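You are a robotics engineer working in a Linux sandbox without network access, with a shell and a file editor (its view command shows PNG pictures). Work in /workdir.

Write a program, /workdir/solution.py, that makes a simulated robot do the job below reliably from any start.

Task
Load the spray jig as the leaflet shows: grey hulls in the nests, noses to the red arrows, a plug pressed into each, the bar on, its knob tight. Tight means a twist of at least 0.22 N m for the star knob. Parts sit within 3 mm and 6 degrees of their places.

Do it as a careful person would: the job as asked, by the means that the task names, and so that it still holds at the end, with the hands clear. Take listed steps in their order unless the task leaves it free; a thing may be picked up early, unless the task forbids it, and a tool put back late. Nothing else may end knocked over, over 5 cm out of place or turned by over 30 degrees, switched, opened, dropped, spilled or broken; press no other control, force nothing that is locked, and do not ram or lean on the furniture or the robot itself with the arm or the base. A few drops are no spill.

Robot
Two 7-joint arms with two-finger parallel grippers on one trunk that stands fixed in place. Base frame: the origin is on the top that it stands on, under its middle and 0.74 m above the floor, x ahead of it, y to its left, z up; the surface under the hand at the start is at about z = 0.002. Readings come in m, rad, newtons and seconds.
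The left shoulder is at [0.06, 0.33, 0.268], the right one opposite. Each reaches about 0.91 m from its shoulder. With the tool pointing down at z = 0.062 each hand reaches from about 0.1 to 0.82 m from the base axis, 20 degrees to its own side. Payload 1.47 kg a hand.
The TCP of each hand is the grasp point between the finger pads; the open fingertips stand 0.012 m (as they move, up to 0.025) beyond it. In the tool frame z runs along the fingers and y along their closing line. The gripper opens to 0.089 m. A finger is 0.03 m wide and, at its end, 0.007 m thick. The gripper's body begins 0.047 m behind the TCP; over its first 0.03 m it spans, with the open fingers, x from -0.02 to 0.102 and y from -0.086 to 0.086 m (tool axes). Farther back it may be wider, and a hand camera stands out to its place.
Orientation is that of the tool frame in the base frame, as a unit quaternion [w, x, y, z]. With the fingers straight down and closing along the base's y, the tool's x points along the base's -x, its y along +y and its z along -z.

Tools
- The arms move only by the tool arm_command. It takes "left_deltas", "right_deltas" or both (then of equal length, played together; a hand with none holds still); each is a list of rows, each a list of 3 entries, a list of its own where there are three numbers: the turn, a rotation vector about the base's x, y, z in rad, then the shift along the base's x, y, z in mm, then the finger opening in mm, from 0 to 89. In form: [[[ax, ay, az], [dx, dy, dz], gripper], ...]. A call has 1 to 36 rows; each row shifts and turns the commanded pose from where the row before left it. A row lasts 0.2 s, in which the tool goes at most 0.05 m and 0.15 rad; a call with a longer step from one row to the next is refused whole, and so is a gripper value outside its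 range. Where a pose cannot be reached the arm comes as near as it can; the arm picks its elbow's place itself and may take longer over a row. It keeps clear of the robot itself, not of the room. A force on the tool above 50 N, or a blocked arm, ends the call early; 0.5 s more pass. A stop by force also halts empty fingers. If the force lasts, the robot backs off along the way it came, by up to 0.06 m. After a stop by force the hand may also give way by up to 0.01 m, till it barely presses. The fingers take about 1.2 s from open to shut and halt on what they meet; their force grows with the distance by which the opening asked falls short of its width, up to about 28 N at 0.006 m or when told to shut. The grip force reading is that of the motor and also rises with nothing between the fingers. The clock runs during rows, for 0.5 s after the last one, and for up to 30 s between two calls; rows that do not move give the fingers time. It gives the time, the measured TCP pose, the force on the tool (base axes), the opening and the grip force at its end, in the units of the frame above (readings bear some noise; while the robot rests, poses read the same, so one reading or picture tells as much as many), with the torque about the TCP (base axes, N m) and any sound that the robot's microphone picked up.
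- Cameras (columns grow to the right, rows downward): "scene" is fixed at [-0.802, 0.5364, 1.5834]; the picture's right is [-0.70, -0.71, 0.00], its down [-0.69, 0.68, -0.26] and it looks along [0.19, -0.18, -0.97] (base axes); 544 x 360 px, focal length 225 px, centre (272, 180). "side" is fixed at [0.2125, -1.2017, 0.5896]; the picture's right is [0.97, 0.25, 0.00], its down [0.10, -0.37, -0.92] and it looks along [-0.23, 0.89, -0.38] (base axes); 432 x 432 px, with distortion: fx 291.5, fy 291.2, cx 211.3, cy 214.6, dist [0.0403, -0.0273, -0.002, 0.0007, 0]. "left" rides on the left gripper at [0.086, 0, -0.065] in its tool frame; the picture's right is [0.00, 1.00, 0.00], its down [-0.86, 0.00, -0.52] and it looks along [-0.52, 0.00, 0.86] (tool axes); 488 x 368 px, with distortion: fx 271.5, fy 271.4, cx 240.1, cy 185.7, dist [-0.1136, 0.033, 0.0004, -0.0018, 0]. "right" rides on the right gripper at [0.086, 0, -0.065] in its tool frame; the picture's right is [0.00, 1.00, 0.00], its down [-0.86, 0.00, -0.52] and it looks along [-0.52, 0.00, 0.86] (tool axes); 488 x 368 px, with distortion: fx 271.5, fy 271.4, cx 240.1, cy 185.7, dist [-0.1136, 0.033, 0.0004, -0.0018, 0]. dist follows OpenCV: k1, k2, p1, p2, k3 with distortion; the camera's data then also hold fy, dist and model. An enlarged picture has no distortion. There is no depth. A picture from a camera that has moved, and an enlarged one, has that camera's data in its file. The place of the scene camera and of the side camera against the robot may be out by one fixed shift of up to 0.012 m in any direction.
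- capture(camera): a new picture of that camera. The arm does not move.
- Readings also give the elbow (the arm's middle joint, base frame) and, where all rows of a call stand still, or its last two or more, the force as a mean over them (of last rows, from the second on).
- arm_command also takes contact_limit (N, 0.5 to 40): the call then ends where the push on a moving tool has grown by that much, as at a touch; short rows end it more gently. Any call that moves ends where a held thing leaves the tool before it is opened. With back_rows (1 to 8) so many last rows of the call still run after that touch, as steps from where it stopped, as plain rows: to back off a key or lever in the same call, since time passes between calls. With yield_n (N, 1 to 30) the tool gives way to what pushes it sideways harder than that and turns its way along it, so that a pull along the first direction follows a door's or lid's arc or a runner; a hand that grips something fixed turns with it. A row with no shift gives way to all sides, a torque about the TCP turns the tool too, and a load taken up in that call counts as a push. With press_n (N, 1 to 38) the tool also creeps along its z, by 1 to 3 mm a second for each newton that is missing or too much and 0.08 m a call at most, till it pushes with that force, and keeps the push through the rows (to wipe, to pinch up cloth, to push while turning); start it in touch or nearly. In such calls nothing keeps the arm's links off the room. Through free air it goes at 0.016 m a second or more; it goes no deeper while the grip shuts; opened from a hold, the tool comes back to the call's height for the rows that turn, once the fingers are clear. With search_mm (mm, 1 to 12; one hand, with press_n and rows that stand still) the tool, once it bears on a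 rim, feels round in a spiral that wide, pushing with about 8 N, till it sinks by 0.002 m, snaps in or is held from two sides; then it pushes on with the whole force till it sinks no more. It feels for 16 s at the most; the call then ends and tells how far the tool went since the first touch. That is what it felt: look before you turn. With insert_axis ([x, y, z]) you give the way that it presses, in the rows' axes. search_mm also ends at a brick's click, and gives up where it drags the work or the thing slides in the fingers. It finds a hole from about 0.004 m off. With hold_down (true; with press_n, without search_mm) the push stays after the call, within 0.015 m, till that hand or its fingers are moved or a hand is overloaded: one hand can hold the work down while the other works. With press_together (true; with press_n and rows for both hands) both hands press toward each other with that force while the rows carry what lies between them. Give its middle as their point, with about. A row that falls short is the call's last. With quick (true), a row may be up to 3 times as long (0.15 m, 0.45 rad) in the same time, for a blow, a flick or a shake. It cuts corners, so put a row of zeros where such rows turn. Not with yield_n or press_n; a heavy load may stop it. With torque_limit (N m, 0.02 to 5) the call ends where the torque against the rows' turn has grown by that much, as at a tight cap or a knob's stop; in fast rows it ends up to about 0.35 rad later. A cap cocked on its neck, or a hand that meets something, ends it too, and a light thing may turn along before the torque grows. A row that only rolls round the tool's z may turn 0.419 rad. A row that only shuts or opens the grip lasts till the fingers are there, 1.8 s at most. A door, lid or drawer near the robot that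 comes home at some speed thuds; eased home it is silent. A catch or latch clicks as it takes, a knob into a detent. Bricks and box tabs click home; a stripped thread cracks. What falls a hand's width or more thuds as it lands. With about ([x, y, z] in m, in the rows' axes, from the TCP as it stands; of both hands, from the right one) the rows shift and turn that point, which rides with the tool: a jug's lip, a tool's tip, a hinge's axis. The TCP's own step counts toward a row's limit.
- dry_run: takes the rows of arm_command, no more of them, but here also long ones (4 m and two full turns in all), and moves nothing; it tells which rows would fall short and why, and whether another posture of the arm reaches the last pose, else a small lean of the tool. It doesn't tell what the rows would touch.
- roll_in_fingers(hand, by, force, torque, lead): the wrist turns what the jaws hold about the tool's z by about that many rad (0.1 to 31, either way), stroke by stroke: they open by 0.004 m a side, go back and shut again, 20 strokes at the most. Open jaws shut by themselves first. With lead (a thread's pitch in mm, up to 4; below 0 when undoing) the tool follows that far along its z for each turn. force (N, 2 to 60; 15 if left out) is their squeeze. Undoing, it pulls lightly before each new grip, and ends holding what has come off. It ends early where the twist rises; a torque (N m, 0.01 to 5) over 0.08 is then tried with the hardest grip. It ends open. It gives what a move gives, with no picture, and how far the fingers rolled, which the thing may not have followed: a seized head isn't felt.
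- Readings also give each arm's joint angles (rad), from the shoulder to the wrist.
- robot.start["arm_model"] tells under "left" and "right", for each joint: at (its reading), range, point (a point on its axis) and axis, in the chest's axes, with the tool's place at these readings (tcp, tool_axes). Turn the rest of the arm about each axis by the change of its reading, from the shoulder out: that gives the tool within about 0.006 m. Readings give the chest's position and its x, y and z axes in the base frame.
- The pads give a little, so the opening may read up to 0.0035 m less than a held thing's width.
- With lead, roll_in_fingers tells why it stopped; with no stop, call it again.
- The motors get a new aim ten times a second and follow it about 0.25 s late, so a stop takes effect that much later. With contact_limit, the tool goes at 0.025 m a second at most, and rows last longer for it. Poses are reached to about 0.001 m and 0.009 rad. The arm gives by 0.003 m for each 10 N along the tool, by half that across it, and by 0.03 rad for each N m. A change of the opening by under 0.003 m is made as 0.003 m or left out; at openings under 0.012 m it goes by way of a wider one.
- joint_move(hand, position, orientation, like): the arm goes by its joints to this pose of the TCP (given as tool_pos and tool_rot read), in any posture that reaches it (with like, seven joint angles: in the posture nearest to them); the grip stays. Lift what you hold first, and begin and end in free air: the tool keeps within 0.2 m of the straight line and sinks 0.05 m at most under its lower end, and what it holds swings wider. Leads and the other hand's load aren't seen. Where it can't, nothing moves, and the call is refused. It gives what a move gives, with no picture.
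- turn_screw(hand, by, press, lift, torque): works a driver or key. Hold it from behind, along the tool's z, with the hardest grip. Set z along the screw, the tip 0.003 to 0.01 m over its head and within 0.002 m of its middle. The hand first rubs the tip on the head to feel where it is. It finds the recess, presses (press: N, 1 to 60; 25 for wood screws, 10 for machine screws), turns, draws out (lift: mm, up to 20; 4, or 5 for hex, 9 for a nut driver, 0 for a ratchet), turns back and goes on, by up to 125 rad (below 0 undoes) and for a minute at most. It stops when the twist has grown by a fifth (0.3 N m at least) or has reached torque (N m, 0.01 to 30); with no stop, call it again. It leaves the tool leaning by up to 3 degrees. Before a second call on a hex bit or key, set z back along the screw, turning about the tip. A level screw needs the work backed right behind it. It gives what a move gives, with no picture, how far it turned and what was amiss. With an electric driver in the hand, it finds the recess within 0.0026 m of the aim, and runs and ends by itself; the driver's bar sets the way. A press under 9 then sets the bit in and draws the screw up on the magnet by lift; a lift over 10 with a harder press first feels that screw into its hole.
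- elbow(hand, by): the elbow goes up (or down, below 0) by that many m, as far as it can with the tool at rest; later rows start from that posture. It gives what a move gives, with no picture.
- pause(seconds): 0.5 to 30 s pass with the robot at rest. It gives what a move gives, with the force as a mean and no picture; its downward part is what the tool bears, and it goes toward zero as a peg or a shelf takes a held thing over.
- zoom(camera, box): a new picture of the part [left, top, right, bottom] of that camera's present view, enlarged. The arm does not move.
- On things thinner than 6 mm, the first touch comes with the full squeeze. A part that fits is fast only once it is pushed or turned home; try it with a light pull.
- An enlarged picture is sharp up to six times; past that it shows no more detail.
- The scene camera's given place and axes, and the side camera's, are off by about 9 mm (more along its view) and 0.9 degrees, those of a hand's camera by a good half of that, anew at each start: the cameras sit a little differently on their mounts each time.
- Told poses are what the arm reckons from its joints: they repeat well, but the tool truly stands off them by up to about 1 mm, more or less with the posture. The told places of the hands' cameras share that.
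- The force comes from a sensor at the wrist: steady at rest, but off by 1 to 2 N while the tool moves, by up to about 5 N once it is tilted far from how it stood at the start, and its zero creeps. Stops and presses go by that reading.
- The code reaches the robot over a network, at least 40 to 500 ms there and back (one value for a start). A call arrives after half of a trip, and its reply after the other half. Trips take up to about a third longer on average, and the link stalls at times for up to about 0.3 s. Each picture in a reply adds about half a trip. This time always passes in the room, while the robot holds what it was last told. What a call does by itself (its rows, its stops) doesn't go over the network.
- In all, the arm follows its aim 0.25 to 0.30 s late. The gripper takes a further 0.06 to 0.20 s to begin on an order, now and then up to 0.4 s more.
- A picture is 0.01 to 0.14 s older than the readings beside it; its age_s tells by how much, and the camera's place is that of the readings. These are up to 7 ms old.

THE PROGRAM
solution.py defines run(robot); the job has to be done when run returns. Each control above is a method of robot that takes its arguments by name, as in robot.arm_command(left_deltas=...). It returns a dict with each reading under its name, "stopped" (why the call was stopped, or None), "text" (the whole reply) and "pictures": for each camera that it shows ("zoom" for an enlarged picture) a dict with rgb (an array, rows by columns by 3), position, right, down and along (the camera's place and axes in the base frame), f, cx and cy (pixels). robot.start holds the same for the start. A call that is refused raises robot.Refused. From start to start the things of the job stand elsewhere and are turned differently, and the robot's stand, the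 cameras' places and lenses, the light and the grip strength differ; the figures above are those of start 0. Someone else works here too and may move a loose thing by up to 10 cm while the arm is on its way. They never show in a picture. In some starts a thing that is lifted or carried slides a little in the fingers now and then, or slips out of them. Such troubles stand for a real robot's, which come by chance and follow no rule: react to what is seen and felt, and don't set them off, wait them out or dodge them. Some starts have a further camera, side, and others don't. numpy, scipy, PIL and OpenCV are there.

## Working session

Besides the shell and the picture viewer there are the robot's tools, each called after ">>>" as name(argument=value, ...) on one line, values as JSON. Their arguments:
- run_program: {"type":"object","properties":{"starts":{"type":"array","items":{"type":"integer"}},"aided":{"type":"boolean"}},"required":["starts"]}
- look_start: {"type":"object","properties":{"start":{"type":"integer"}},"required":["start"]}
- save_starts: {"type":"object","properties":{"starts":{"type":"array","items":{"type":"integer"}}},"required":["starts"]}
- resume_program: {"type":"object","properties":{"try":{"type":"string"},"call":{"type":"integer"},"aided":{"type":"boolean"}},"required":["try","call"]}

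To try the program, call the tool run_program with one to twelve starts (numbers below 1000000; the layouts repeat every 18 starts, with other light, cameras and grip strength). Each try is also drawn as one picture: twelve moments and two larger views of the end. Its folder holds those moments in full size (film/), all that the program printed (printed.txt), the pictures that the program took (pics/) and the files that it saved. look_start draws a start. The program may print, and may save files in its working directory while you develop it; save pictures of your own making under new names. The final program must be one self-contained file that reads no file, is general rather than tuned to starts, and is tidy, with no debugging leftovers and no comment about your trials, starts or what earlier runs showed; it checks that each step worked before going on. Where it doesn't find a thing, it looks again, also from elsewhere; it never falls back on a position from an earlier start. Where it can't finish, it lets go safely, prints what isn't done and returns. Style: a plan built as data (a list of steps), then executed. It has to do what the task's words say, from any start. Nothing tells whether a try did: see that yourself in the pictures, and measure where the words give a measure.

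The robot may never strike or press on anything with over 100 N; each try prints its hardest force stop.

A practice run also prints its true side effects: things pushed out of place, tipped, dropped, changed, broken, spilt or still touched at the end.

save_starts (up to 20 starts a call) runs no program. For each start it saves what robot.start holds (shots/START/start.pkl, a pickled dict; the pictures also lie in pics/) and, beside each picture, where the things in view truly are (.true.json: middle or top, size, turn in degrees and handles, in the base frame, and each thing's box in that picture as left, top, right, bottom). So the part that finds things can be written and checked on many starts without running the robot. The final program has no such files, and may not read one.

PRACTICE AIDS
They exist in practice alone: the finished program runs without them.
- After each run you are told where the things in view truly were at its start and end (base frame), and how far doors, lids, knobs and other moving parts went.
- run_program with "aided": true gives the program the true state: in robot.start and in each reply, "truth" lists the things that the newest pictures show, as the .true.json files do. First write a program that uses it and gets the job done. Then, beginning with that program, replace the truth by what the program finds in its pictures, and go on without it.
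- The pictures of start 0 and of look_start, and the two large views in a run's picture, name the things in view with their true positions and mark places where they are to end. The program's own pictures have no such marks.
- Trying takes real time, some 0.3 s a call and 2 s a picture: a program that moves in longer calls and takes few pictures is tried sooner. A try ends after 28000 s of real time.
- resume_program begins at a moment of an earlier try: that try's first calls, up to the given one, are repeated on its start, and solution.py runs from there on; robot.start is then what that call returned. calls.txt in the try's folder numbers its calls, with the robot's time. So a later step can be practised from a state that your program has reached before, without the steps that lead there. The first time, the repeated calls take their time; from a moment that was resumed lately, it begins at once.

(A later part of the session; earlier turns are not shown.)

```bash
cd /workdir && ls && wc -l src/*.py && cat src/i_job.py
```

```text
L
S
a.png
a_bar.png
a_hull.png
a_knob.png
a_plug.png
b.png
build.py
d0.npy
dev.py
devtail.py
drops.py
ed.py
geo.py
m1.png
m2.png
mont.py
o1.txt
o2.txt
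old
pics
pm.py
runs
shots
solution.py
src
start0
t1.py
t2.py
t_ba.py
t_cal.py
t_clut.py
t_d.py
t_f.py
t_j.py
t_lay.py
t_list.py
t_m.py
t_mont.py
t_n.py
t_or.py
t_plan.py
t_rec.py
t_tum.py
t_w.py
vt.py
x1.py
x2.py
x3.py
x4.py
x_drop.py
   99 src/a_geometry.py
  132 src/b_view.py
  133 src/c_fit.py
   66 src/d_shapes.py
  101 src/e_find.py
   96 src/e_tumbled.py
   84 src/f_room.py
  259 src/g_arm.py
  126 src/h_grasp.py
  507 src/i_job.py
 1603 total
# ---------------------------------------------------------------- the job

ATTEMPTS = 16               # at each step; setting a part down to take it anew is one


def calibrate(sightings, camera, jig):
    """Correct the camera's mount and the jig's pose by the arrows seen: (view, pixel, arrow)."""
    def corrected(state):
        return (camera @ frame(state[3:6], turn(*state[:3])),
                frame(jig[:3, 3] + state[6:9], turn(z=state[9]) @ jig[:3, :3]))

    def misses(state):
        mount, pose = corrected(state)
        rows = []
        for view, pixel, arrow in sightings:
            view.remount(mount)
            place = carry(pose, arrow)
            rows.append((view.cast(pixel, place[2])[0] - place)[:2] / (0.3 * MM))
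        return np.r_[np.ravel(rows), state / ([0.015] * 3 + [0.008] * 3 + [1, 1, 1 * MM, 1])]

    result = least_squares(misses, np.zeros(10), loss="soft_l1", x_scale=0.01)
    if np.median(abs(result.fun[:-10])) > 2:
        raise Trouble("the views of the arrows don't agree")
    return corrected(result.x)


def cheapest(options):
    """Tuples in the order of their first entries, which are costs."""
    return sorted(options, key=lambda option: option[0])


def strain(twist):
    """The cost of having the wrist turned that far from its middle."""
    return (wrap(twist) / 2.2) ** 4


class Job:
    def __init__(self, robot):
        self.robot = robot
        self.arms = left, right = Arm(robot, "left"), Arm(robot, "right")
        left.other, right.other = right, left
        self.arm = None         # the one at work; the other is parked
        self.jig = CRAMPED
        self.views = []         # all views over the bench, oldest first
        self.loose = []         # (shape, pose) of the parts that lie about
        self.seated = []        # (shape, pose in the jig's frame) of those in their places
        self.shaken = set()     # the shapes of which a part may have tumbled
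        self.troubles = 0       # how often the present step has failed
        self.last = None        # where its part was last known to be
        self.failed = []        # (arm, the tool's pose) of the grasps that have not worked in it
        self.used = []          # the spots on which its part has been set aside

    # ------------------------------------------------------------ arms and views

    def blocks(self, but=None):
        parts = self.loose + [(shape, self.jig @ pose) for shape, pose in self.seated]
        bases = [column(frame(arm.shoulder * (1, 1, 0)), 0.34, 0.06) for arm in self.arms]
        return fixtures(self.jig) + bases + [block_of(*part) for part in parts if part[1] is not but]

    def parking(self, arm):
        spot = np.array([0.35, self.jig[1, 3] + 0.43 * arm.side, 0.25])
        return stance(spot, arm.easy_yaw(spot))

    def park(self, arm):
        if apart(arm.tool[:3, 3], self.parking(arm)[:3, 3]) > 0.02:
            arm.travel([self.parking(arm)], self.blocks())

    def use(self, arm):
        if arm is not self.arm:
            self.park(arm.other)
        self.arm = arm
        return arm

    def look_at(self, arm, spot, distance, angles):
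        """Take a picture of a spot from the first (swing, lean) that the arm can reach."""
        poses = [arm.outlook(spot, distance, swing * DEG, lean * DEG) for swing, lean in angles]
        self.use(arm).travel(poses, self.blocks())
        self.views.append(arm.look())
        return self.views[-1]

    def overlook(self, arm, spot, distance):
        """Look down on a spot; from another side each time the step has failed twice more."""
        swings = np.roll((0, 60, -60), self.troubles // 2)
        return self.look_at(arm, spot, distance, [(s, lean) for lean in (23, 5, -15) for s in swings])

    # ------------------------------------------------------------ the jig

    def find_jig(self, arm):
        known = [other.jig[:3, 3] for other in self.arms if other.jig is not None]
        for spot in known + list(box((0.3, 0.2, 0.4), (0.05, -0.15, 0.25), [0])):
            with suppress(Trouble):
                view = self.overlook(arm, spot, 0.38)
                if spot_jig(view):
                    return view
        raise Trouble("the jig's arrows are nowhere to be seen")

    def learn_jig(self, name):
        """Look at the arrows from several sides, for the jig's pose and the camera's mount."""
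        arm = next(arm for arm in self.arms if arm.name == name)
        views = [self.find_jig(arm)]
        self.jig = jig = spot_jig(views[0])[0]
        for y, swing, lean, distance in ((0.08, -90, 15, 0.24), (0, 0, 0, 0.2), (-0.08, 90, 15, 0.24)):
            angles = [(swing, lean), (0.6 * swing, lean), (0.6 * swing, -10)]
            views.append(self.look_at(arm, carry(jig, (0.053, y * arm.side, PLATE)), distance, angles))
        sightings = []
        for view in views:
            for seen in spot_arrows(view):
                gaps = np.linalg.norm(carry(jig, ARROWS) - seen, axis=1)
                if gaps.min() < 0.025:
                    sightings.append((view, view.project(seen), ARROWS[gaps.argmin()]))
        if len(sightings) < 10:
            raise Trouble("too few of the arrows were seen")
        arm.camera, arm.jig = calibrate(sightings, arm.camera, jig)
        self.jig = arm.jig
        plate = views[0].sample(views[0].rgb, carry(arm.jig, box((-0.03, 0, 0.03), NESTS, [PLATE]))[None])
        arm.gains = arm.gains * CREAM / np.median(plate[0], axis=0)

    # ------------------------------------------------------------ finding parts

    def is_loose(self, shape, pose, view):
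        """False for what is in its place already, off the bench, or a picture on the leaflet."""
        middle = carry(pose, shape.middle)
        x, y, _ = carry(np.linalg.inv(self.jig), middle)
        if x < LEAFLET - (0.015 if abs(y) < 0.29 else 0.12) or middle[0] < -0.05 or not WALL < y < BOXES:
            return False
        if clearances(middle[None], MAST)[0] < 0.012:
            return False
        seats = [carry(self.jig @ seat, shape.middle) for other, seat in self.seated if other is shape]
        return all(apart(view.cast(view.project(middle), seat[2])[0], seat) > 0.015 for seat in seats)

    def survey(self, view):
        """Bring the list of loose parts up to date with those that a view shows upright."""
        self.loose = [part for part in self.loose if not view.shows(part[1][:3, 3])[0]]
        for shape in SPOTTERS:
            found = [pose for pose in sight(shape, view) if self.is_loose(shape, pose, view)]
            self.loose += [(shape, pose) for pose in found]

    def lookouts(self, hints):
        """(arm, view) over each hinted spot and then over all the bench, but for what has been seen."""
        grid = carry(self.jig, box((-0.1, 0.04, 0.18, 0.3), np.linspace(-0.49, 0.49, 8), [0]))
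        views = []
        for spot in hints + sorted(grid, key=lambda spot: apart(spot, hints[0])):
            if np.any([view.shows(spot + ring(0.08, 0, 8)) for view in views], axis=0).all():
                continue
            for arm in sorted(self.arms, key=lambda arm: apart(arm.shoulder, spot) - 0.1 * (arm is self.arm)):
                try:
                    views.append(self.overlook(arm, spot, 0.34))
                except Trouble:
                    continue
                yield arm, views[-1]
                break

    def traces(self, shape, view):
        """Where a view has a part's colour, leaving out the things that are known to have it too."""
        others = [(self.jig @ seat, shape.solids) for other, seat in self.seated if other is shape]
        others += [(pose, [box(*zip(np.subtract(low, radius), np.add(high, radius)))])
                   for pose, low, high, radius in MAST]
        if shape is PLUG:
            others += [(self.jig @ frame(arrow), [ring(0.012, 0, 8)]) for arrow in ARROWS]
        return evidence(shape, view, others)

    def examine(self, arm, shape, view, near, examined):
        """Look from two more sides at what may be parts in a view; the pose of the first that is."""
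        blobs = [(2 * apart(rough[:3, 3], near) - clearness, rough)
                 for clearness, rough in spot_blobs(shape, view, self.traces(shape, view))
                 if self.is_loose(shape, rough, view)]
        for _, rough in cheapest(blobs)[:3]:
            spot, views = carry(rough, shape.middle), [view]
            if any(apart(spot, other) < 0.025 for other in examined):
                continue
            examined.append(spot)
            for side in (1, -1):
                angles = [(side * swing, lean) for lean in (-30, -15, 5) for swing in (50, 30, 75, 0)]
                with suppress(Trouble):
                    views.append(self.look_at(arm, spot, 0.2, angles))
            pose = resolve(shape, rough, views, [self.traces(shape, view) for view in views])
            if pose is not None and len(views) > 1 and self.is_loose(shape, pose, view):
                self.loose = [(kind, other) for kind, other in self.loose if kind is not shape
                              or apart(carry(other, shape.middle), spot) > 0.5 * shape.size[1] + 0.008]
                self.loose.append((shape, pose))
                return [pose]
        return []

    def search(self, shape, near):
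        """Look about for loose parts of a shape; `near` is the likeliest place in the jig's frame."""
        hints = [self.last] * (self.last is not None) + [carry(self.jig, near)]
        hints += [pose[:3, 3] for kind, pose in self.loose if kind is shape]
        examined = []
        for arm, view in self.lookouts(hints):
            self.survey(view)
            if shape in self.shaken or self.troubles > 1:
                found = self.examine(arm, shape, view, hints[0], examined)
            else:
                found = [pose for kind, pose in self.loose if kind is shape and view.shows(pose[:3, 3])[0]]
            if found:
                return found
        self.shaken.add(shape)
        raise Trouble(f"no loose {shape.name} is to be seen")

    # ------------------------------------------------------------ picking up

    def placings(self, arm, shape, grip, pose):
        """The poses of the tool that bring a part so gripped to a pose, handiest first."""
        blocks, opening = self.blocks(), HOLDS[shape].width + LOOSE
        tools = [pose @ np.linalg.inv(grip) for pose in alike(shape, pose)]
        for tool in sorted(tools, key=lambda tool: abs(arm.linkage.twist(tool))):
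            if elbow_room(tool, opening, blocks) > 1 * MM and arm.posture(tool, blocks) is not None:
                yield tool

    def can_seat(self, arm, shape, grip, seat):
        return (tilt(grip) > np.pi - HOLDS[shape].lean
                and any(True for _ in self.placings(arm, shape, grip, self.jig @ seat)))

    def effort(self, arm, tool):
        """The cost of an arm's taking a pose for a grasp."""
        fails = sum(arm is other and np.linalg.norm((tool - pose)[:3, 3]) < 0.02
                    and angle_between(tool, pose) < 15 * DEG for other, pose in self.failed)
        return (strain(arm.linkage.twist(tool)) + 4 * apart(arm.shoulder, tool[:3, 3])
                + 0.3 * (arm is not self.arm) + 3 * fails)

    def choose(self, shape, parts, seat):
        """The handiest (arm, part, grasp), counting what it takes to seat the part after it."""
        options = [(grasp.cost + self.effort(arm, grasp.tool), arm, part, grasp)
                   for part in parts for grasp in grasps(shape, part) for arm in self.arms]
        parked = {arm: arm.links(arm.linkage.solve(self.parking(arm))) for arm in self.arms}
        least, best = np.inf, None
        for cost, arm, part, grasp in cheapest(options):
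            if cost >= least:
                break
            blocks = self.blocks(but=part) + parked[arm.other]
            way = [raised(grasp.tool, by, grasp.back) for by in (0, 0.035, 0.075)]
            room = min(elbow_room(tool, grasp.opening, blocks) for tool in way)
            cost += max(0, 4 * MM - room) / MM
            if cost < least and room > -2 * MM and all(arm.posture(tool, blocks) is not None for tool in way):
                if upright(part) and not self.can_seat(arm, shape, np.linalg.inv(grasp.tool) @ part, seat):
                    cost += REGRASP
                if cost < least and any(arm.routes(way[1], blocks)):
                    least, best = cost, (arm, part, grasp)
        if best is None:
            raise Trouble(f"the {shape.name} is out of reach")
        return best

    def track(self, shape, part, views):
        """Refine a part's pose with a further view, which has to show it where it was."""
        view = views[-1]
        if not upright(part):
            hits, area = tally(shape, part, [view], [self.traces(shape, view)])
            if hits < 0.1 * area:
                raise Trouble(f"the {shape.name} is not where it was seen")
            return part
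        if len(views) == 1:
            part = fit(shape, part, views, lying(shape), reach=6 * MM)
        moved = fit(shape, part, [view], lying(shape))
        if agreement(shape, moved, view) < 0.6 or apart(moved[:3, 3], part[:3, 3]) > 5 * MM:
            raise Trouble(f"the {shape.name} is not where it was seen")
        return fit(shape, part, views, lying(shape))

    def pick(self, shape, parts, seat):
        """Take one of these parts, looking at it anew each time the hand has come nearer.
        Return the arm, and whether the part stood upright."""
        arm, seen, grasp = self.choose(shape, parts, seat)
        held_at = np.linalg.inv(seen) @ grasp.tool
        self.last = carry(seen, shape.middle) * (1, 1, 0)
        self.failed.append((arm, grasp.tool))
        self.use(arm).set_fingers(grasp.opening)
        arm.travel([raised(grasp.tool, 0.035, grasp.back)], self.blocks())
        views = [arm.look()]
        part = self.track(shape, seen, views)
        for by in (25 * MM, 0):
            arm.sink(raised(part @ held_at, by, grasp.back))
            views.append(arm.look())
            part = self.track(shape, part, views)
        arm.set_fingers(0)
        if abs(arm.opening - grasp.width) > 5 * MM:
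            raise Trouble(f"the fingers did not shut on the {shape.name}")
        self.loose = [other for other in self.loose if other[1] is not seen]
        arm.held, arm.grip = shape, centred(shape, np.linalg.inv(arm.tool) @ part)
        self.failed.pop()
        arm.rise()
        self.regard(arm)
        return arm, upright(part)

    def regard(self, arm):
        """Look at the held part, and take note if it has slid in the fingers."""
        shape, view = arm.held, arm.look()
        was = arm.tool @ arm.grip
        slack = (1 * MM, 0.5 * MM, 5 * MM, 0.005, 0.05, 0.01 * bool(shape.period))
        now = fit(shape, was, [view], slack, turn(z=heading(arm.tool[:3, 1]) + np.pi / 2))
        before, after = (agreement(shape, pose, view) for pose in (was, now))
        if stray(shape, now, was) > 1.2 * MM and after > before + 0.15:
            arm.grip = np.linalg.inv(arm.tool) @ now

    # ------------------------------------------------------------ putting down

    def release(self, arm, back=0.0):
        """Open the fingers, draw them back that far along themselves, and rise."""
        arm.held = None
        arm.set_fingers(arm.opening + LOOSE)
        self.last = arm.tool[:3, 3] * (1, 1, 0)
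        if back:
            arm.feel(arm.aim @ frame((0, 0, -back)), 8)
        arm.rise()

    def touch_down(self, arm, pose, free):
        """Lower the held part onto a pose, by feel from `free` above it; how far short it stops."""
        arm.sink(raised(pose, free) @ np.linalg.inv(arm.grip))
        arm.feel(raised(pose, -5 * MM) @ np.linalg.inv(arm.grip), 4, 2 * MM)
        self.regard(arm)
        return (arm.tool @ arm.grip - pose)[2, 3]

    def insert(self, arm, seat):
        """Set the held part on its seat, feeling for the way in wherever it catches."""
        shape, seating = arm.held, SEATINGS[arm.held]
        pose = arm.travel(self.placings(arm, shape, arm.grip, arm.jig @ seat), self.blocks()) @ arm.grip
        self.regard(arm)
        short = self.touch_down(arm, pose, seating.free)
        for depth, moves in seating.stages:
            tries = iter([pose @ move for move in moves])
            while short > depth:
                pose = next(tries, None)
                if pose is None:
                    raise Trouble(f"the {shape.name} does not go onto its seat")
                arm.follow(raised(arm.aim, 2 * MM))
                short = self.touch_down(arm, pose, short + 2 * MM)
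        if short < -3 * MM:
            raise Trouble(f"the {shape.name} has missed its seat")

    def spare_spots(self, arm, shape):
        """(cost, pose) of places for a part that are bare, open all round, handy and not used yet."""
        blocks, footprint = self.blocks(), (shape.cloud - shape.middle) * (1, 1, 0) + UP * 0.01
        grid = carry(self.jig, box(np.arange(-0.14, 0.26, 0.02), np.arange(-0.42, 0.43, 0.02), [FLOOR]))
        spots = []
        for clutter, pose in bare_spots(shape, grid[abs(apart(grid.T, arm.shoulder) - 0.39) < 0.14], self.views):
            spots.append((10 * clutter + 5 * abs(apart(pose[:3, 3], arm.shoulder) - 0.36)
                          + sum(apart(pose[:3, 3], used) < 0.03 for used in self.used), pose))
        room = clearances(np.array([pose[:3, 3] + UP * 0.12 for _, pose in spots]), blocks)
        spots = cheapest((cost + 25 * max(0, 0.18 - free), pose) for (cost, pose), free in zip(spots, room))
        return islice((spot for spot in spots if clearances(carry(spot[1], footprint), blocks).min() > 0.02), 400)

    def put_aside(self, arm):
        """Set the held part down on a bare spot, as well as its grip allows, to take it anew."""
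        shape, blocks = arm.held, self.blocks() + arm.other.links(arm.other.angles)
        ways = cheapest(landings(shape, arm.grip, arm.opening))[:10]
        options = []
        for (more, spot), (cost, way), flip in product(self.spare_spots(arm, shape), ways, (1, -1)):
            tool = spot @ np.diag([flip, flip, 1, 1]) @ way
            # A round part on its side is best taken with the camera toward its top.
            top = (tool @ arm.grip)[:3, 2] * (1, 1, 0) * (shape in ROUND)
            later = np.linalg.norm(top) * strain(heading(top) - heading(tool[:3, 3] - arm.shoulder))
            options.append((cost + more + strain(arm.linkage.twist(tool)) + later, tool))
        tools = (tool for _, tool in cheapest(options)
                 if elbow_room(tool, arm.opening + LOOSE, blocks) > 5 * MM and arm.posture(tool, blocks) is not None)
        self.set_down(arm, arm.travel(tools, blocks))

    def set_down(self, arm, tool):
        """Lower the held part till it touches, which should be at that pose of the tool; let go."""
        self.shaken.add(arm.held)
        self.used.append(carry(tool @ arm.grip, arm.held.middle))
        arm.feel(raised(tool, -10 * MM), 4)
        self.release(arm, back=0.04)

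    def load(self, shape, parts, seat):
        """Fetch one of these parts and set it on its seat; return the arm, still holding it."""
        arm, stood = self.pick(shape, parts, seat)
        if not (stood and self.can_seat(arm, shape, arm.grip, seat)):
            raise Trouble(f"the {shape.name} has to be set down and taken anew")
        self.insert(arm, seat)
        return arm

    def prod(self, arm, spot, force=0):
        """Touch a spot from above with the shut fingertips, and press on it if a force is given.
        Return how far above it they end, and the sound."""
        arm.set_fingers(0)
        spot = spot + UP * fingertip(0)
        tool = arm.travel([stance(spot, arm.easy_yaw(spot) + swing) for swing in (0, 1, -1)], self.blocks())
        arm.sink(raised(tool, 9 * MM))
        arm.feel(raised(tool, -6 * MM), 3.5, 2 * MM)
        sound = arm.push(force) if force else ""
        height = (arm.tool - tool)[2, 3]
        arm.rise()
        return height, sound

    # ------------------------------------------------------------ the steps

    def nest_hull(self, y):
        seat = frame((0, y, PLATE))
        arm = self.load(HULL, self.search(HULL, (-0.05, np.sign(y) * 0.35, 0)), seat)
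        self.release(arm)
        view = arm.look()
        pose = fit(HULL, arm.jig @ seat, [view], (5 * MM, 5 * MM, 0, 0, 0, 0.1))
        ahead, astern = groove_depth(view, [pose, pose @ frame(axes=turn(z=np.pi))])
        if (agreement(HULL, pose, view) < 0.6 or ahead < astern
                or apart(pose[:3, 3], carry(arm.jig, seat[:3, 3])) > 2.2 * MM):
            self.shaken.add(HULL)
            raise Trouble("the hull does not sit in its nest")
        self.seated.append((HULL, np.linalg.inv(arm.jig) @ pose))

    def press_plug(self, y):
        hull = min((pose for shape, pose in self.seated if shape is HULL), key=lambda pose: abs(pose[1, 3] - y))
        seat = frame((hull[0, 3], y, 0.0242))
        arm = self.load(PLUG, self.search(PLUG, (0.05, np.sign(y) * 0.35, 0)), raised(seat, 1.4 * MM))
        self.release(arm)
        try:
            for force in (22, 32):
                height, sound = self.prod(arm, carry(arm.jig @ seat, UP * PLUG.size[2]), force)
                if "snap" in sound:
                    break
            else:
                if abs(height) > 1.5 * MM:
                    raise Trouble("the plug has not gone home")
        except Trouble:
            self.shaken.add(PLUG)
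            raise
        self.seated.append((PLUG, seat))

    def lay_bar(self):
        seat = frame((0, 0, 0.0425), turn(z=np.pi / 2))
        parts = self.search(BAR, (-0.13, 0, 0))
        if not any(stray(BAR, pose, self.jig @ seat) < 4 * MM for pose in alike(BAR, parts[0])):
            arm = self.load(BAR, parts, seat)
            self.release(arm)
            view = arm.look()
            hits, area = tally(BAR, arm.jig @ seat, [view], [self.traces(BAR, view)])
            if hits < 0.6 * area:
                self.shaken.add(BAR)
                raise Trouble("the bar does not sit on its posts")
        self.seated.append((BAR, seat))

    def screw_knob(self):
        seat = frame((0, 0, 0.055))
        arm = self.load(KNOB, self.search(KNOB, (0.15, 0, 0)), raised(seat, 7 * MM))
        arm.held, self.last = None, self.jig[:3, 3]
        self.shaken.add(KNOB)
        tight = any(arm.roll(25, lead=1.25, torque=0.32) for _ in range(6))
        spot, opening = arm.tool[:3, 3], arm.opening
        arm.rise()
        height, _ = self.prod(arm, carry(arm.jig @ seat, UP * KNOB.size[2]))
        if tight and abs(height) < 2 * MM:
            self.seated.append((KNOB, seat))
            return
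        if height > -2 * MM:
            arm.set_fingers(opening)
            arm.sink(arm.travel([stance(spot, arm.easy_yaw(spot))], self.blocks()))
            for _ in range(2):
                arm.roll(-22, lead=-1.25)
            self.release(arm)
        raise Trouble("the knob has not run down its thread and come tight")

    def clear_hands(self):
        for arm in self.arms:
            self.park(arm)

    # ------------------------------------------------------------ carrying out the plan

    def make_ready(self):
        """Get the working hand empty and up above the things on the bench."""
        arm = self.arm
        if arm and arm.held:
            arm.rise()
            self.put_aside(arm)
        elif arm and arm.opening > arm.asked + 5 * MM:
            self.release(arm)
        elif arm:
            arm.rise()

    def achieve(self, step):
        """Try a step till it has worked; False if it does not."""
        self.last, self.failed, self.used = None, [], []
        for self.troubles in range(ATTEMPTS):
            try:
                self.make_ready()
                step.action(self, *step.arguments)
                return True
            except (Trouble, self.robot.Refused) as trouble:
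                print(f"{step.goal}: {trouble}")
                if isinstance(trouble, Dropped):
                    self.shaken.add(trouble.shape)
                    self.last = self.arm.tool[:3, 3] * (1, 1, 0)
        return False

    def give_up(self):
        """Let go safely and take the hands away."""
        with suppress(Trouble, self.robot.Refused):
            self.make_ready()
        with suppress(Trouble, self.robot.Refused):
            if self.arm and self.arm.held:
                self.set_down(self.arm, raised(self.arm.aim, -carry(self.arm.aim, self.arm.bulk())[:, 2].min()))
            self.clear_hands()


Step = namedtuple("Step", "goal action arguments")
PLAN = ([Step(f"jig located with the {name} camera", Job.learn_jig, (name,)) for name in ("right", "left")]
        + [Step(f"hull in nest {n + 1}", Job.nest_hull, (NESTS[n],)) for n in (1, 0, 2, 3)]
        + [Step(f"plug in hull {n + 1}", Job.press_plug, (NESTS[n],)) for n in (2, 3, 1, 0)]
        + [Step("bar on its posts", Job.lay_bar, ()),
           Step("knob tight", Job.screw_knob, ()),
           Step("hands clear", Job.clear_hands, ())])


def run(robot):
    job = Job(robot)
    for index, step in enumerate(PLAN):
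        if not job.achieve(step):
            job.give_up()
            print("Not done:", "; ".join(step.goal for step in PLAN[index:]))
            return
        print("Done:", step.goal)
```

```bash
cd /workdir && cat src/g_arm.py src/h_grasp.py
```

```text
# ---------------------------------------------------------------- the arms

DOWN = np.diag([-1.0, 1.0, -1.0])
WIDE = 0.089                # the widest opening
TRAVEL = 0.078              # nothing on the bench but the leaflet stands this high


class Dropped(Trouble):
    """The held part has left the fingers."""

    def __init__(self, shape):
        super().__init__(f"the {shape.name} slipped out of the fingers")
        self.shape = shape


def stance(position, yaw, lean=0.0):
    """A pose of the tool. Its camera faces along `yaw`; `lean` tips it toward straight down."""
    return frame(position, turn(z=yaw) @ turn(y=lean) @ DOWN)


def told_pose(picture):
    axes = np.column_stack([picture["right"], picture["down"], picture["along"]])
    return frame(picture["position"], Rotation.from_matrix(axes).as_matrix())


class Linkage:
    """An arm's kinematics, from the model that the robot gives."""

    def __init__(self, start, name):
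        model = start["arm_model"][name]
        chest = frame(start["chest position"], np.transpose(start["chest axes"]))
        self.zero, self.limits = np.array(model["at"]), np.array(model["range"])
        self.points = carry(chest, model["point"])
        self.axes = unit(np.array(model["axis"]) @ chest[:3, :3].T)
        self.tool = chest @ frame(model["tcp"], np.transpose(model["tool_axes"]))
        self.shoulder = self.points[0]
        self.side = np.sign(self.shoulder[1])

    def place(self, angles):
        """The tool's pose, and a point and the axis of each joint."""
        pose, points, axes = np.eye(4), [], []
        for point, axis, change in zip(self.points, self.axes, angles - self.zero):
            points.append(carry(pose, point))
            axes.append(pose[:3, :3] @ axis)
            spin = cv2.Rodrigues(axis * change)[0]
            pose = pose @ frame(point - spin @ point, spin)
        return pose @ self.tool, np.array(points), np.array(axes)

    def twist(self, tool):
        """About how far the last joint is from its middle, where the camera is on the outside."""
        return wrap(heading(tool[:3, 1]) + np.pi / 2 - heading(tool[:3, 3] - self.shoulder))

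    def solve(self, tool):
        """The angles for a pose with the elbow straight up, or None if they are out of range."""
        bearing = heading(carry(tool, (0, 0, -0.2)) - self.shoulder)
        angles = np.array([-self.side * bearing, -0.2, 0, 2.3, 0, 1, self.side * self.twist(tool)])
        for _ in range(25):
            pose, points, axes = self.place(angles)
            spin = cv2.Rodrigues(tool[:3, :3] @ pose[:3, :3].T)[0][:, 0]
            miss = np.r_[(tool - pose)[:3, 3], 0.2 * spin]
            if np.linalg.norm(miss) < 0.3 * MM:
                angles[6] = wrap(angles[6])
                spare = np.minimum(angles - self.limits[:, 0], self.limits[:, 1] - angles)
                return angles if spare.min() > 0.06 else None
            slope = np.c_[np.cross(axes, pose[:3, 3] - points), 0.2 * axes]
            slope[2] = 0
            step = slope @ np.linalg.solve(slope.T @ slope + 1e-4 * np.eye(6), miss)
            angles += step / max(1, 2 * abs(step).max())
        return None


class Arm:
    def __init__(self, robot, name):
        self.robot, self.name = robot, name
        self.linkage = Linkage(robot.start, name)
        self.shoulder, self.side = self.linkage.shoulder, self.linkage.side
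        self.other = None           # the robot's other arm
        self.jig = None             # the jig's pose as this arm reckons it
        self.held = None            # the shape in the fingers
        self.grip = None            # its pose in the tool frame
        self.read(robot.start)
        self.asked = self.opening
        self.aim = self.tool        # the commanded pose, from which the next rows start
        self.mount = np.linalg.inv(self.tool) @ told_pose(robot.start["pictures"][name])
        self.camera = self.mount    # the camera's true pose in the tool frame, once calibrated
        self.gains = CREAM / np.percentile(robot.start["pictures"][name]["rgb"], 90)

    def read(self, reply):
        w, x, y, z = reply[f"{self.name}_tool_rot"]
        self.tool = frame(reply[f"{self.name}_tool_pos"], Rotation.from_quat([x, y, z, w]).as_matrix())
        self.opening = reply[f"{self.name}_gripper_width"]
        self.angles = np.array(reply[f"{self.name}_joint angles"])
        if reply["stopped"]:
            self.aim = self.tool
        if self.held and (self.opening < 6 * MM or "left the tool" in (reply["stopped"] or "")):
            shape, self.held = self.held, None
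            self.aim = self.tool
            raise Dropped(shape)
        return reply

    def look(self):
        """Take a picture. It tells the tool's orientation more finely than the readings do."""
        picture = self.robot.capture(camera=self.name)["pictures"][self.name]
        self.tool = frame(self.tool[:3, 3], told_pose(picture)[:3, :3] @ self.mount[:3, :3].T)
        return View(picture, self.tool, self.opening, self.camera, self.gains)

    # ------------------------------------------------------------ short, straight moves

    def rows(self, goal, step, spin):
        here, rows = self.aim, []
        way = np.linalg.norm((goal - here)[:3, 3])
        count = int(max(way / step, angle_between(here, goal) / spin)) + 1
        for pose in [between(here, goal, (index + 1) / count) for index in range(count)]:
            rotation = Rotation.from_matrix(pose[:3, :3] @ here[:3, :3].T).as_rotvec().round(3)
            shift = ((pose - here)[:3, 3] / MM).round(1)
            here = frame(here[:3, 3] + shift * MM, turn(*rotation) @ here[:3, :3])
            rows.append([rotation.tolist(), shift.tolist(), self.asked / MM])
        return rows

    def rest(self, count):
        return [[[0, 0, 0], [0, 0, 0], self.asked / MM]] * count

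    def command(self, rows, **options):
        for first in range(0, len(rows), 36):
            deltas = {f"{self.name}_deltas": rows[first:first + 36]}
            reply = self.read(self.robot.arm_command(**deltas, **options))
            if reply["stopped"]:
                break
        return reply

    def arrive(self, goal, reply):
        if reply["stopped"] or np.linalg.norm((self.tool - goal)[:3, 3]) > 8 * MM:
            self.aim = self.tool
            raise Trouble(f"the {self.name} arm did not get there ({reply['stopped']})")
        self.aim = between(goal, self.tool, 0.4)            # each reading scatters a little

    def follow(self, goal):
        """Move straight through free air."""
        self.arrive(goal, self.command(self.rows(goal, 0.02, 0.1) + self.rest(2)))

    def feel(self, goal, force, step=4 * MM):
        """Move slowly till the goal is reached or the push has grown by that force."""
        reply = self.command(self.rows(goal, step, 0.05) + self.rest(1), contact_limit=force)
        if not reply["stopped"]:
            self.arrive(goal, reply)

    def sink(self, goal):
        """Go down among things, none of which should be in the way."""
        self.feel(goal, 5, 5 * MM)
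        if np.linalg.norm((self.tool - goal)[:3, 3]) > 3 * MM:
            raise Trouble(f"the {self.name} hand met something on its way down")

    def rise(self):
        self.rise_or_fall(self.aloft(self.aim))

    def push(self, force):
        """Press along the fingers, with no push to the sides, and ease off; the sound it made."""
        replies = [self.command(self.rest(count), press_n=newtons, yield_n=1)
                   for count, newtons in ((10, force), (4, 1))]
        self.aim = self.tool
        return " ".join(reply.get("heard") or "" for reply in replies)

    def roll(self, by, **options):
        """Screw with the fingers; True if the thing was so tight that it did not turn."""
        reply = self.read(self.robot.roll_in_fingers(hand=self.name, by=by, force=15, **options))
        self.asked, self.aim = self.opening, self.tool
        return "twist" in (reply["stopped"] or "") and abs(reply["fingers rolled"]) < 0.3

    def set_fingers(self, opening):
        opening = min(opening, WIDE)
        if opening != self.asked:
            self.asked = opening
            self.command(self.rest(1))

    # ------------------------------------------------------------ long moves, by the joints

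    def bulk(self):
        """Points all over the hand and its load, in the tool frame."""
        load = [carry(self.grip, self.held.cloud)] if self.held else []
        return np.vstack([finger_points(self.opening), body_points(self.opening), *load])

    def links(self, angles):
        """The arm in a posture, as an obstacle for the other."""
        tool, joints, _ = self.linkage.place(angles)
        chain = [joints[1], joints[3], joints[5], carry(tool, (0, 0, -0.04))]
        return [rod(*ends, 0.07) for ends in zip(chain, chain[1:])]

    def aloft(self, tool, height=TRAVEL):
        """That pose, raised if need be so that the hand and its load are above that height."""
        return raised(tool, max(0, height - carry(tool, self.bulk())[:, 2].min()))

    def link_room(self, angles, blocks):
        """The free distance round the elbow, the forearm and the wrist."""
        joints = self.linkage.place(angles)[1]
        forearm = np.linspace(joints[3], joints[4], 6)
        return (clearances(forearm, blocks) - np.linspace(0.11, 0.07, 6)).min()

    def posture(self, tool, blocks):
        """The joint angles for a pose, or None if the arm can't safely take it."""
        angles = self.linkage.solve(tool)
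        return angles if angles is not None and self.link_room(angles, blocks) > 0 else None

    def passes(self, first, last, blocks):
        """Whether the arm stays in free air, or at least gets no nearer to things, on the way."""
        bulk, room = self.bulk(), []
        for angles in np.linspace(first, last, 4 + int(8 * abs(last - first).max())):
            points = carry(self.linkage.place(angles)[0], bulk)
            room.append(min(self.link_room(angles, blocks), points[:, 2].min() - 0.06,
                            clearances(points, blocks).min() - 8 * MM))
        return min(room) >= min(0, room[0] - 1 * MM)

    def routes(self, goal, blocks):
        """The ways to swing over to a goal, each a list of poses with their joint angles."""
        spot = self.shoulder * (1, 1, 0) + (0.27, -0.15 * self.side, 0)
        hub = stance(spot, self.easy_yaw(spot))
        for lift, detour in product((0, 0.02, 0.06, 0.12), ([], [hub])):
            poses = [self.aloft(pose, TRAVEL + lift) for pose in (self.aim, *detour, goal)]
            first = self.angles if poses[0][2, 3] < self.aim[2, 3] + 0.01 else self.linkage.solve(poses[0])
            postures = [first] + [self.posture(pose, blocks) for pose in poses[1:]]
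            if all(angles is not None for angles in postures) and all(
                    self.passes(*leg, blocks) for leg in zip(postures, postures[1:])):
                yield list(zip(poses, postures))

    def travel(self, goals, blocks):
        """Go up and across to the first of these poses that can be reached; return it."""
        blocks = blocks + self.other.links(self.other.angles)
        for goal in goals:
            if self.posture(self.aloft(goal), blocks) is None:
                continue
            for route in self.routes(goal, blocks):
                self.rise_or_fall(route[0][0])
                if all(self.swing(*station) for station in route[1:]):
                    self.rise_or_fall(self.aloft(goal))
                    return goal
        raise Trouble(f"the {self.name} arm can't get there")

    def rise_or_fall(self, goal):
        if abs(goal - self.aim)[2, 3] > 3 * MM:
            self.follow(goal)

    def swing(self, goal, angles):
        """Go to a pose in that posture; False if the robot finds itself in the way."""
        x, y, z, w = Rotation.from_matrix(goal[:3, :3]).as_quat().tolist()
        try:
            reply = self.robot.joint_move(hand=self.name, position=goal[:3, 3].tolist(),
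                                          orientation=[w, x, y, z], like=angles.tolist())
        except self.robot.Refused:
            return False
        self.arrive(goal, self.read(reply))
        return True

    def easy_yaw(self, position):
        """The yaw that has the wrist in the middle of its range."""
        return heading(position - self.shoulder) + np.pi

    def outlook(self, spot, distance, swing, lean):
        """A pose from which the camera sees a spot at that distance, clear of the fingers."""
        tool = stance(spot, self.easy_yaw(spot) + swing, lean)
        return tool @ frame(-self.camera[:3, 3] - distance * turn(y=-23 * DEG) @ UP)
# ---------------------------------------------------------------- how the parts are held and seated

# places: where along its x the part may be taken, best first; height: the middle of its gripped
# sides; width: its size between the fingers; gap: the fingertips' least height over its
# underside when it is seated; lean: the most that the tool may lean then; tips: the slant from
# which it falls back upright.
Hold = namedtuple("Hold", "places height width gap lean tips")
HOLDS = {HULL: Hold((-0.025, 0.025, -0.042), 0.015, 0.0495, 0.007, 35 * DEG, 72 * DEG),
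         PLUG: Hold((0,), 0.013, 0.0256, 0.009, 35 * DEG, 22 * DEG),
         BAR: Hold((0,), 0.008, 0.020, 0.003, 25 * DEG, 48 * DEG),
         KNOB: Hold((0,), 0.014, 0.034, 0.008, 2 * DEG, 22 * DEG)}
ROUND = PLUG, KNOB
LEANS = np.array((0, -12, 12, -22, 22, -32, 32, 45, 55, 65)) * DEG
PLAYS = (16 * MM, 6 * MM)           # how much wider than a part the fingers open to take it
LOOSE = 11 * MM                     # and to let it go
REGRASP = 4                         # the cost of setting a part down to take it anew
Grasp = namedtuple("Grasp", "cost tool width opening back")     # back: the way the hand comes from


def alike(shape, pose):
    """The poses in which a part looks and works as it does in that one."""
    period = shape.period or 30 * DEG
    return [pose @ frame(axes=turn(z=k * period)) for k in range(round(2 * np.pi / period))]


def stray(shape, a, b):
    """How far a part's farthest point moves from one pose to another."""
    return np.linalg.norm(carry(a, shape.points) - carry(b, shape.points), axis=1).max()


def pinches(shape, part):
    """The lines on which the fingers can shut on a part: (cost, middle, direction, width)."""
    hold, thick = HOLDS[shape], shape.size[2]
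    poses = alike(shape, part)
    lines = [(0, hold.height, pose[:3, 1], hold.width) for pose in poses[:(len(poses) + 1) // 2]]
    level = np.cross(UP, part[:3, 2 if shape in ROUND else 0])
    if not upright(part) and np.linalg.norm(level) > 0.3:
        width = np.ptp(carry(part, shape.points) @ unit(level))
        lines += [(0, hold.height, unit(level), hold.width) if shape in ROUND
                  else (1.5, thick / 2, unit(level), width)]
    if shape not in ROUND:
        lines += [(0, thick / 2, part[:3, 2], thick)]
    for (cost, height, across, width), (rank, x) in product(lines, enumerate(hold.places)):
        for sign in (1, -1) * bool(abs(across[2]) < 0.7):
            yield cost + 0.7 * rank + 3 * abs(across[2]), carry(part, (x, 0, height)), sign * across, width


def pad_spot(width, up, depth):
    """The point between the pads that they cover best, if the fingers may reach only that deep
    below it. It and `up` are in the tool frame."""
    tip = fingertip(width)
    spots = box(np.arange(-14, 15) * MM, [0], tip - np.arange(1.5, 14, 0.5) * MM)
    lowest = tip * up[2] - PAD_HALF * abs(up[0]) - (width / 2 + 0.012) * abs(up[1])
    cover = (tip - spots[:, 2]) * (PAD_HALF - abs(spots[:, 0])) * (spots @ up - lowest <= depth + 1e-6)
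    return spots[cover.argmax()] if cover.any() else None


def grasps(shape, part):
    """The ways to shut the fingers on a part, however it lies."""
    hold, floor = HOLDS[shape], carry(part, shape.points)[:, 2].min()
    for (cost, middle, across, width), lean in product(pinches(shape, part), LEANS):
        back = unit(UP - across * across[2])
        axes = np.column_stack([np.cross(back, across), across, -back]) @ turn(y=lean)
        deepest = hold.height - hold.gap if upright(part) else middle[2] - floor - 2 * MM
        for shallow, depth in enumerate([deepest] if upright(part) else [deepest, deepest - 6 * MM]):
            spot = pad_spot(width, axes[2], depth)
            if spot is None:
                continue
            tool = frame(middle, axes) @ frame(-spot)
            if clearances(carry(tool, body_points(width)), [block_of(shape, part)]).min() < 4 * MM:
                continue
            later = 0 if upright(part) else min(
                (cost for cost, _ in landings(shape, np.linalg.inv(tool) @ part, width)), default=None)
            for narrow, play in enumerate(PLAYS * (later is not None)):
                yield Grasp(cost + 2 * abs(lean) + shallow + later + narrow, tool, width, width + play, back)


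def centred(shape, grip):
    """A grip after the fingers have shut, which centre the part and square it to the pads."""
    across = grip[1, :3] * ((1, 1, 0) if shape in ROUND else np.eye(3)[1 + np.argmax(abs(grip[1, 1:3]))])
    axes = turn(*np.cross(grip[:3, :3] @ unit(across), (0, 1, 0))) @ grip[:3, :3]
    return frame(carry(grip, shape.middle) * (1, 0, 1), axes) @ frame(-shape.middle)


def landings(shape, grip, width):
    """The ways to set a part down over the origin, each (cost, the tool's pose). At best it ends
    upright; else a round part on its side, from where the next grasp can right it."""
    tips, step = HOLDS[shape].tips, 7.5 * DEG
    rests = [(1, 0, tips), (1 if shape is BAR else 3, np.pi, tips)]
    rests += [(2, np.pi / 2, 18 * DEG)] * (shape in ROUND)
    clouds = carry(grip, shape.points), finger_points(width + LOOSE), body_points(width + LOOSE)
    level = np.arctan2(grip[0, 2], -grip[2, 2]) % step
    for lean, side in product(level + step * np.arange(-7, 12), np.array((0, -35, 35, -45, 45)) * DEG):
        axes = cv2.Rodrigues(np.array([side, 0, 0]))[0] @ cv2.Rodrigues(np.array([0, lean, 0]))[0] @ DOWN
        part, fingers, body = ((cloud @ axes[2]).min() for cloud in clouds)
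        floor = min(part, fingers)
        slant = np.arccos(np.clip(axes[2] @ grip[:3, 2], -1, 1))
        for regrasps, rest, tolerance in rests:
            miss = abs(slant - rest) / tolerance
            if miss < 1 and part - floor < 8 * MM and body - floor > 18 * MM:
                x, y, _ = axes @ carry(grip, shape.middle)
                cost = REGRASP * regrasps + 3 * miss + 0.3 * abs(lean) + abs(side) + 100 * (part - floor)
                yield cost, frame((-x, -y, -floor), axes)


def nudges(*moves):
    """Small changes of a pose, given as (x in mm, y in mm, turn in degrees)."""
    return [frame((x * MM, y * MM, 0), turn(z=yaw * DEG)) for x, y, yaw in moves]


def rosette(*radii):
    return nudges(*((*point[:2], 0) for index, radius in enumerate(radii)
                    for point in ring(radius, 0, 6 + 4 * index)))


# free: the height over its seat at which a part still touches nothing; stages: for each ledge on
# which it may catch, the height under which it is past it, and the nudges to try.
Seating = namedtuple("Seating", "free stages")
SEATINGS = {
    HULL: Seating(8 * MM, [(2.4 * MM, nudges((-1.5, 0, 0), (1.5, 0, 0), (0, 1.5, 0), (0, -1.5, 0),
                                              (0, 0, 1), (0, 0, -1)) + rosette(2.8))]),
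    PLUG: Seating(10 * MM, [(3 * MM, rosette(2))]),
    BAR: Seating(26 * MM, [(18.5 * MM, rosette(1.2, 2.4)),
                           (4 * MM, nudges((0, 0, 0.35), (0, 0, -0.35), (0, 0, 0.7), (0, 0, -0.7),
                                           (0.6, 0, 0), (-0.6, 0, 0), (0, 0, 1.1), (0, 0, -1.1)))]),
    KNOB: Seating(7 * MM, [(3 * MM, rosette(1.5))])}
```

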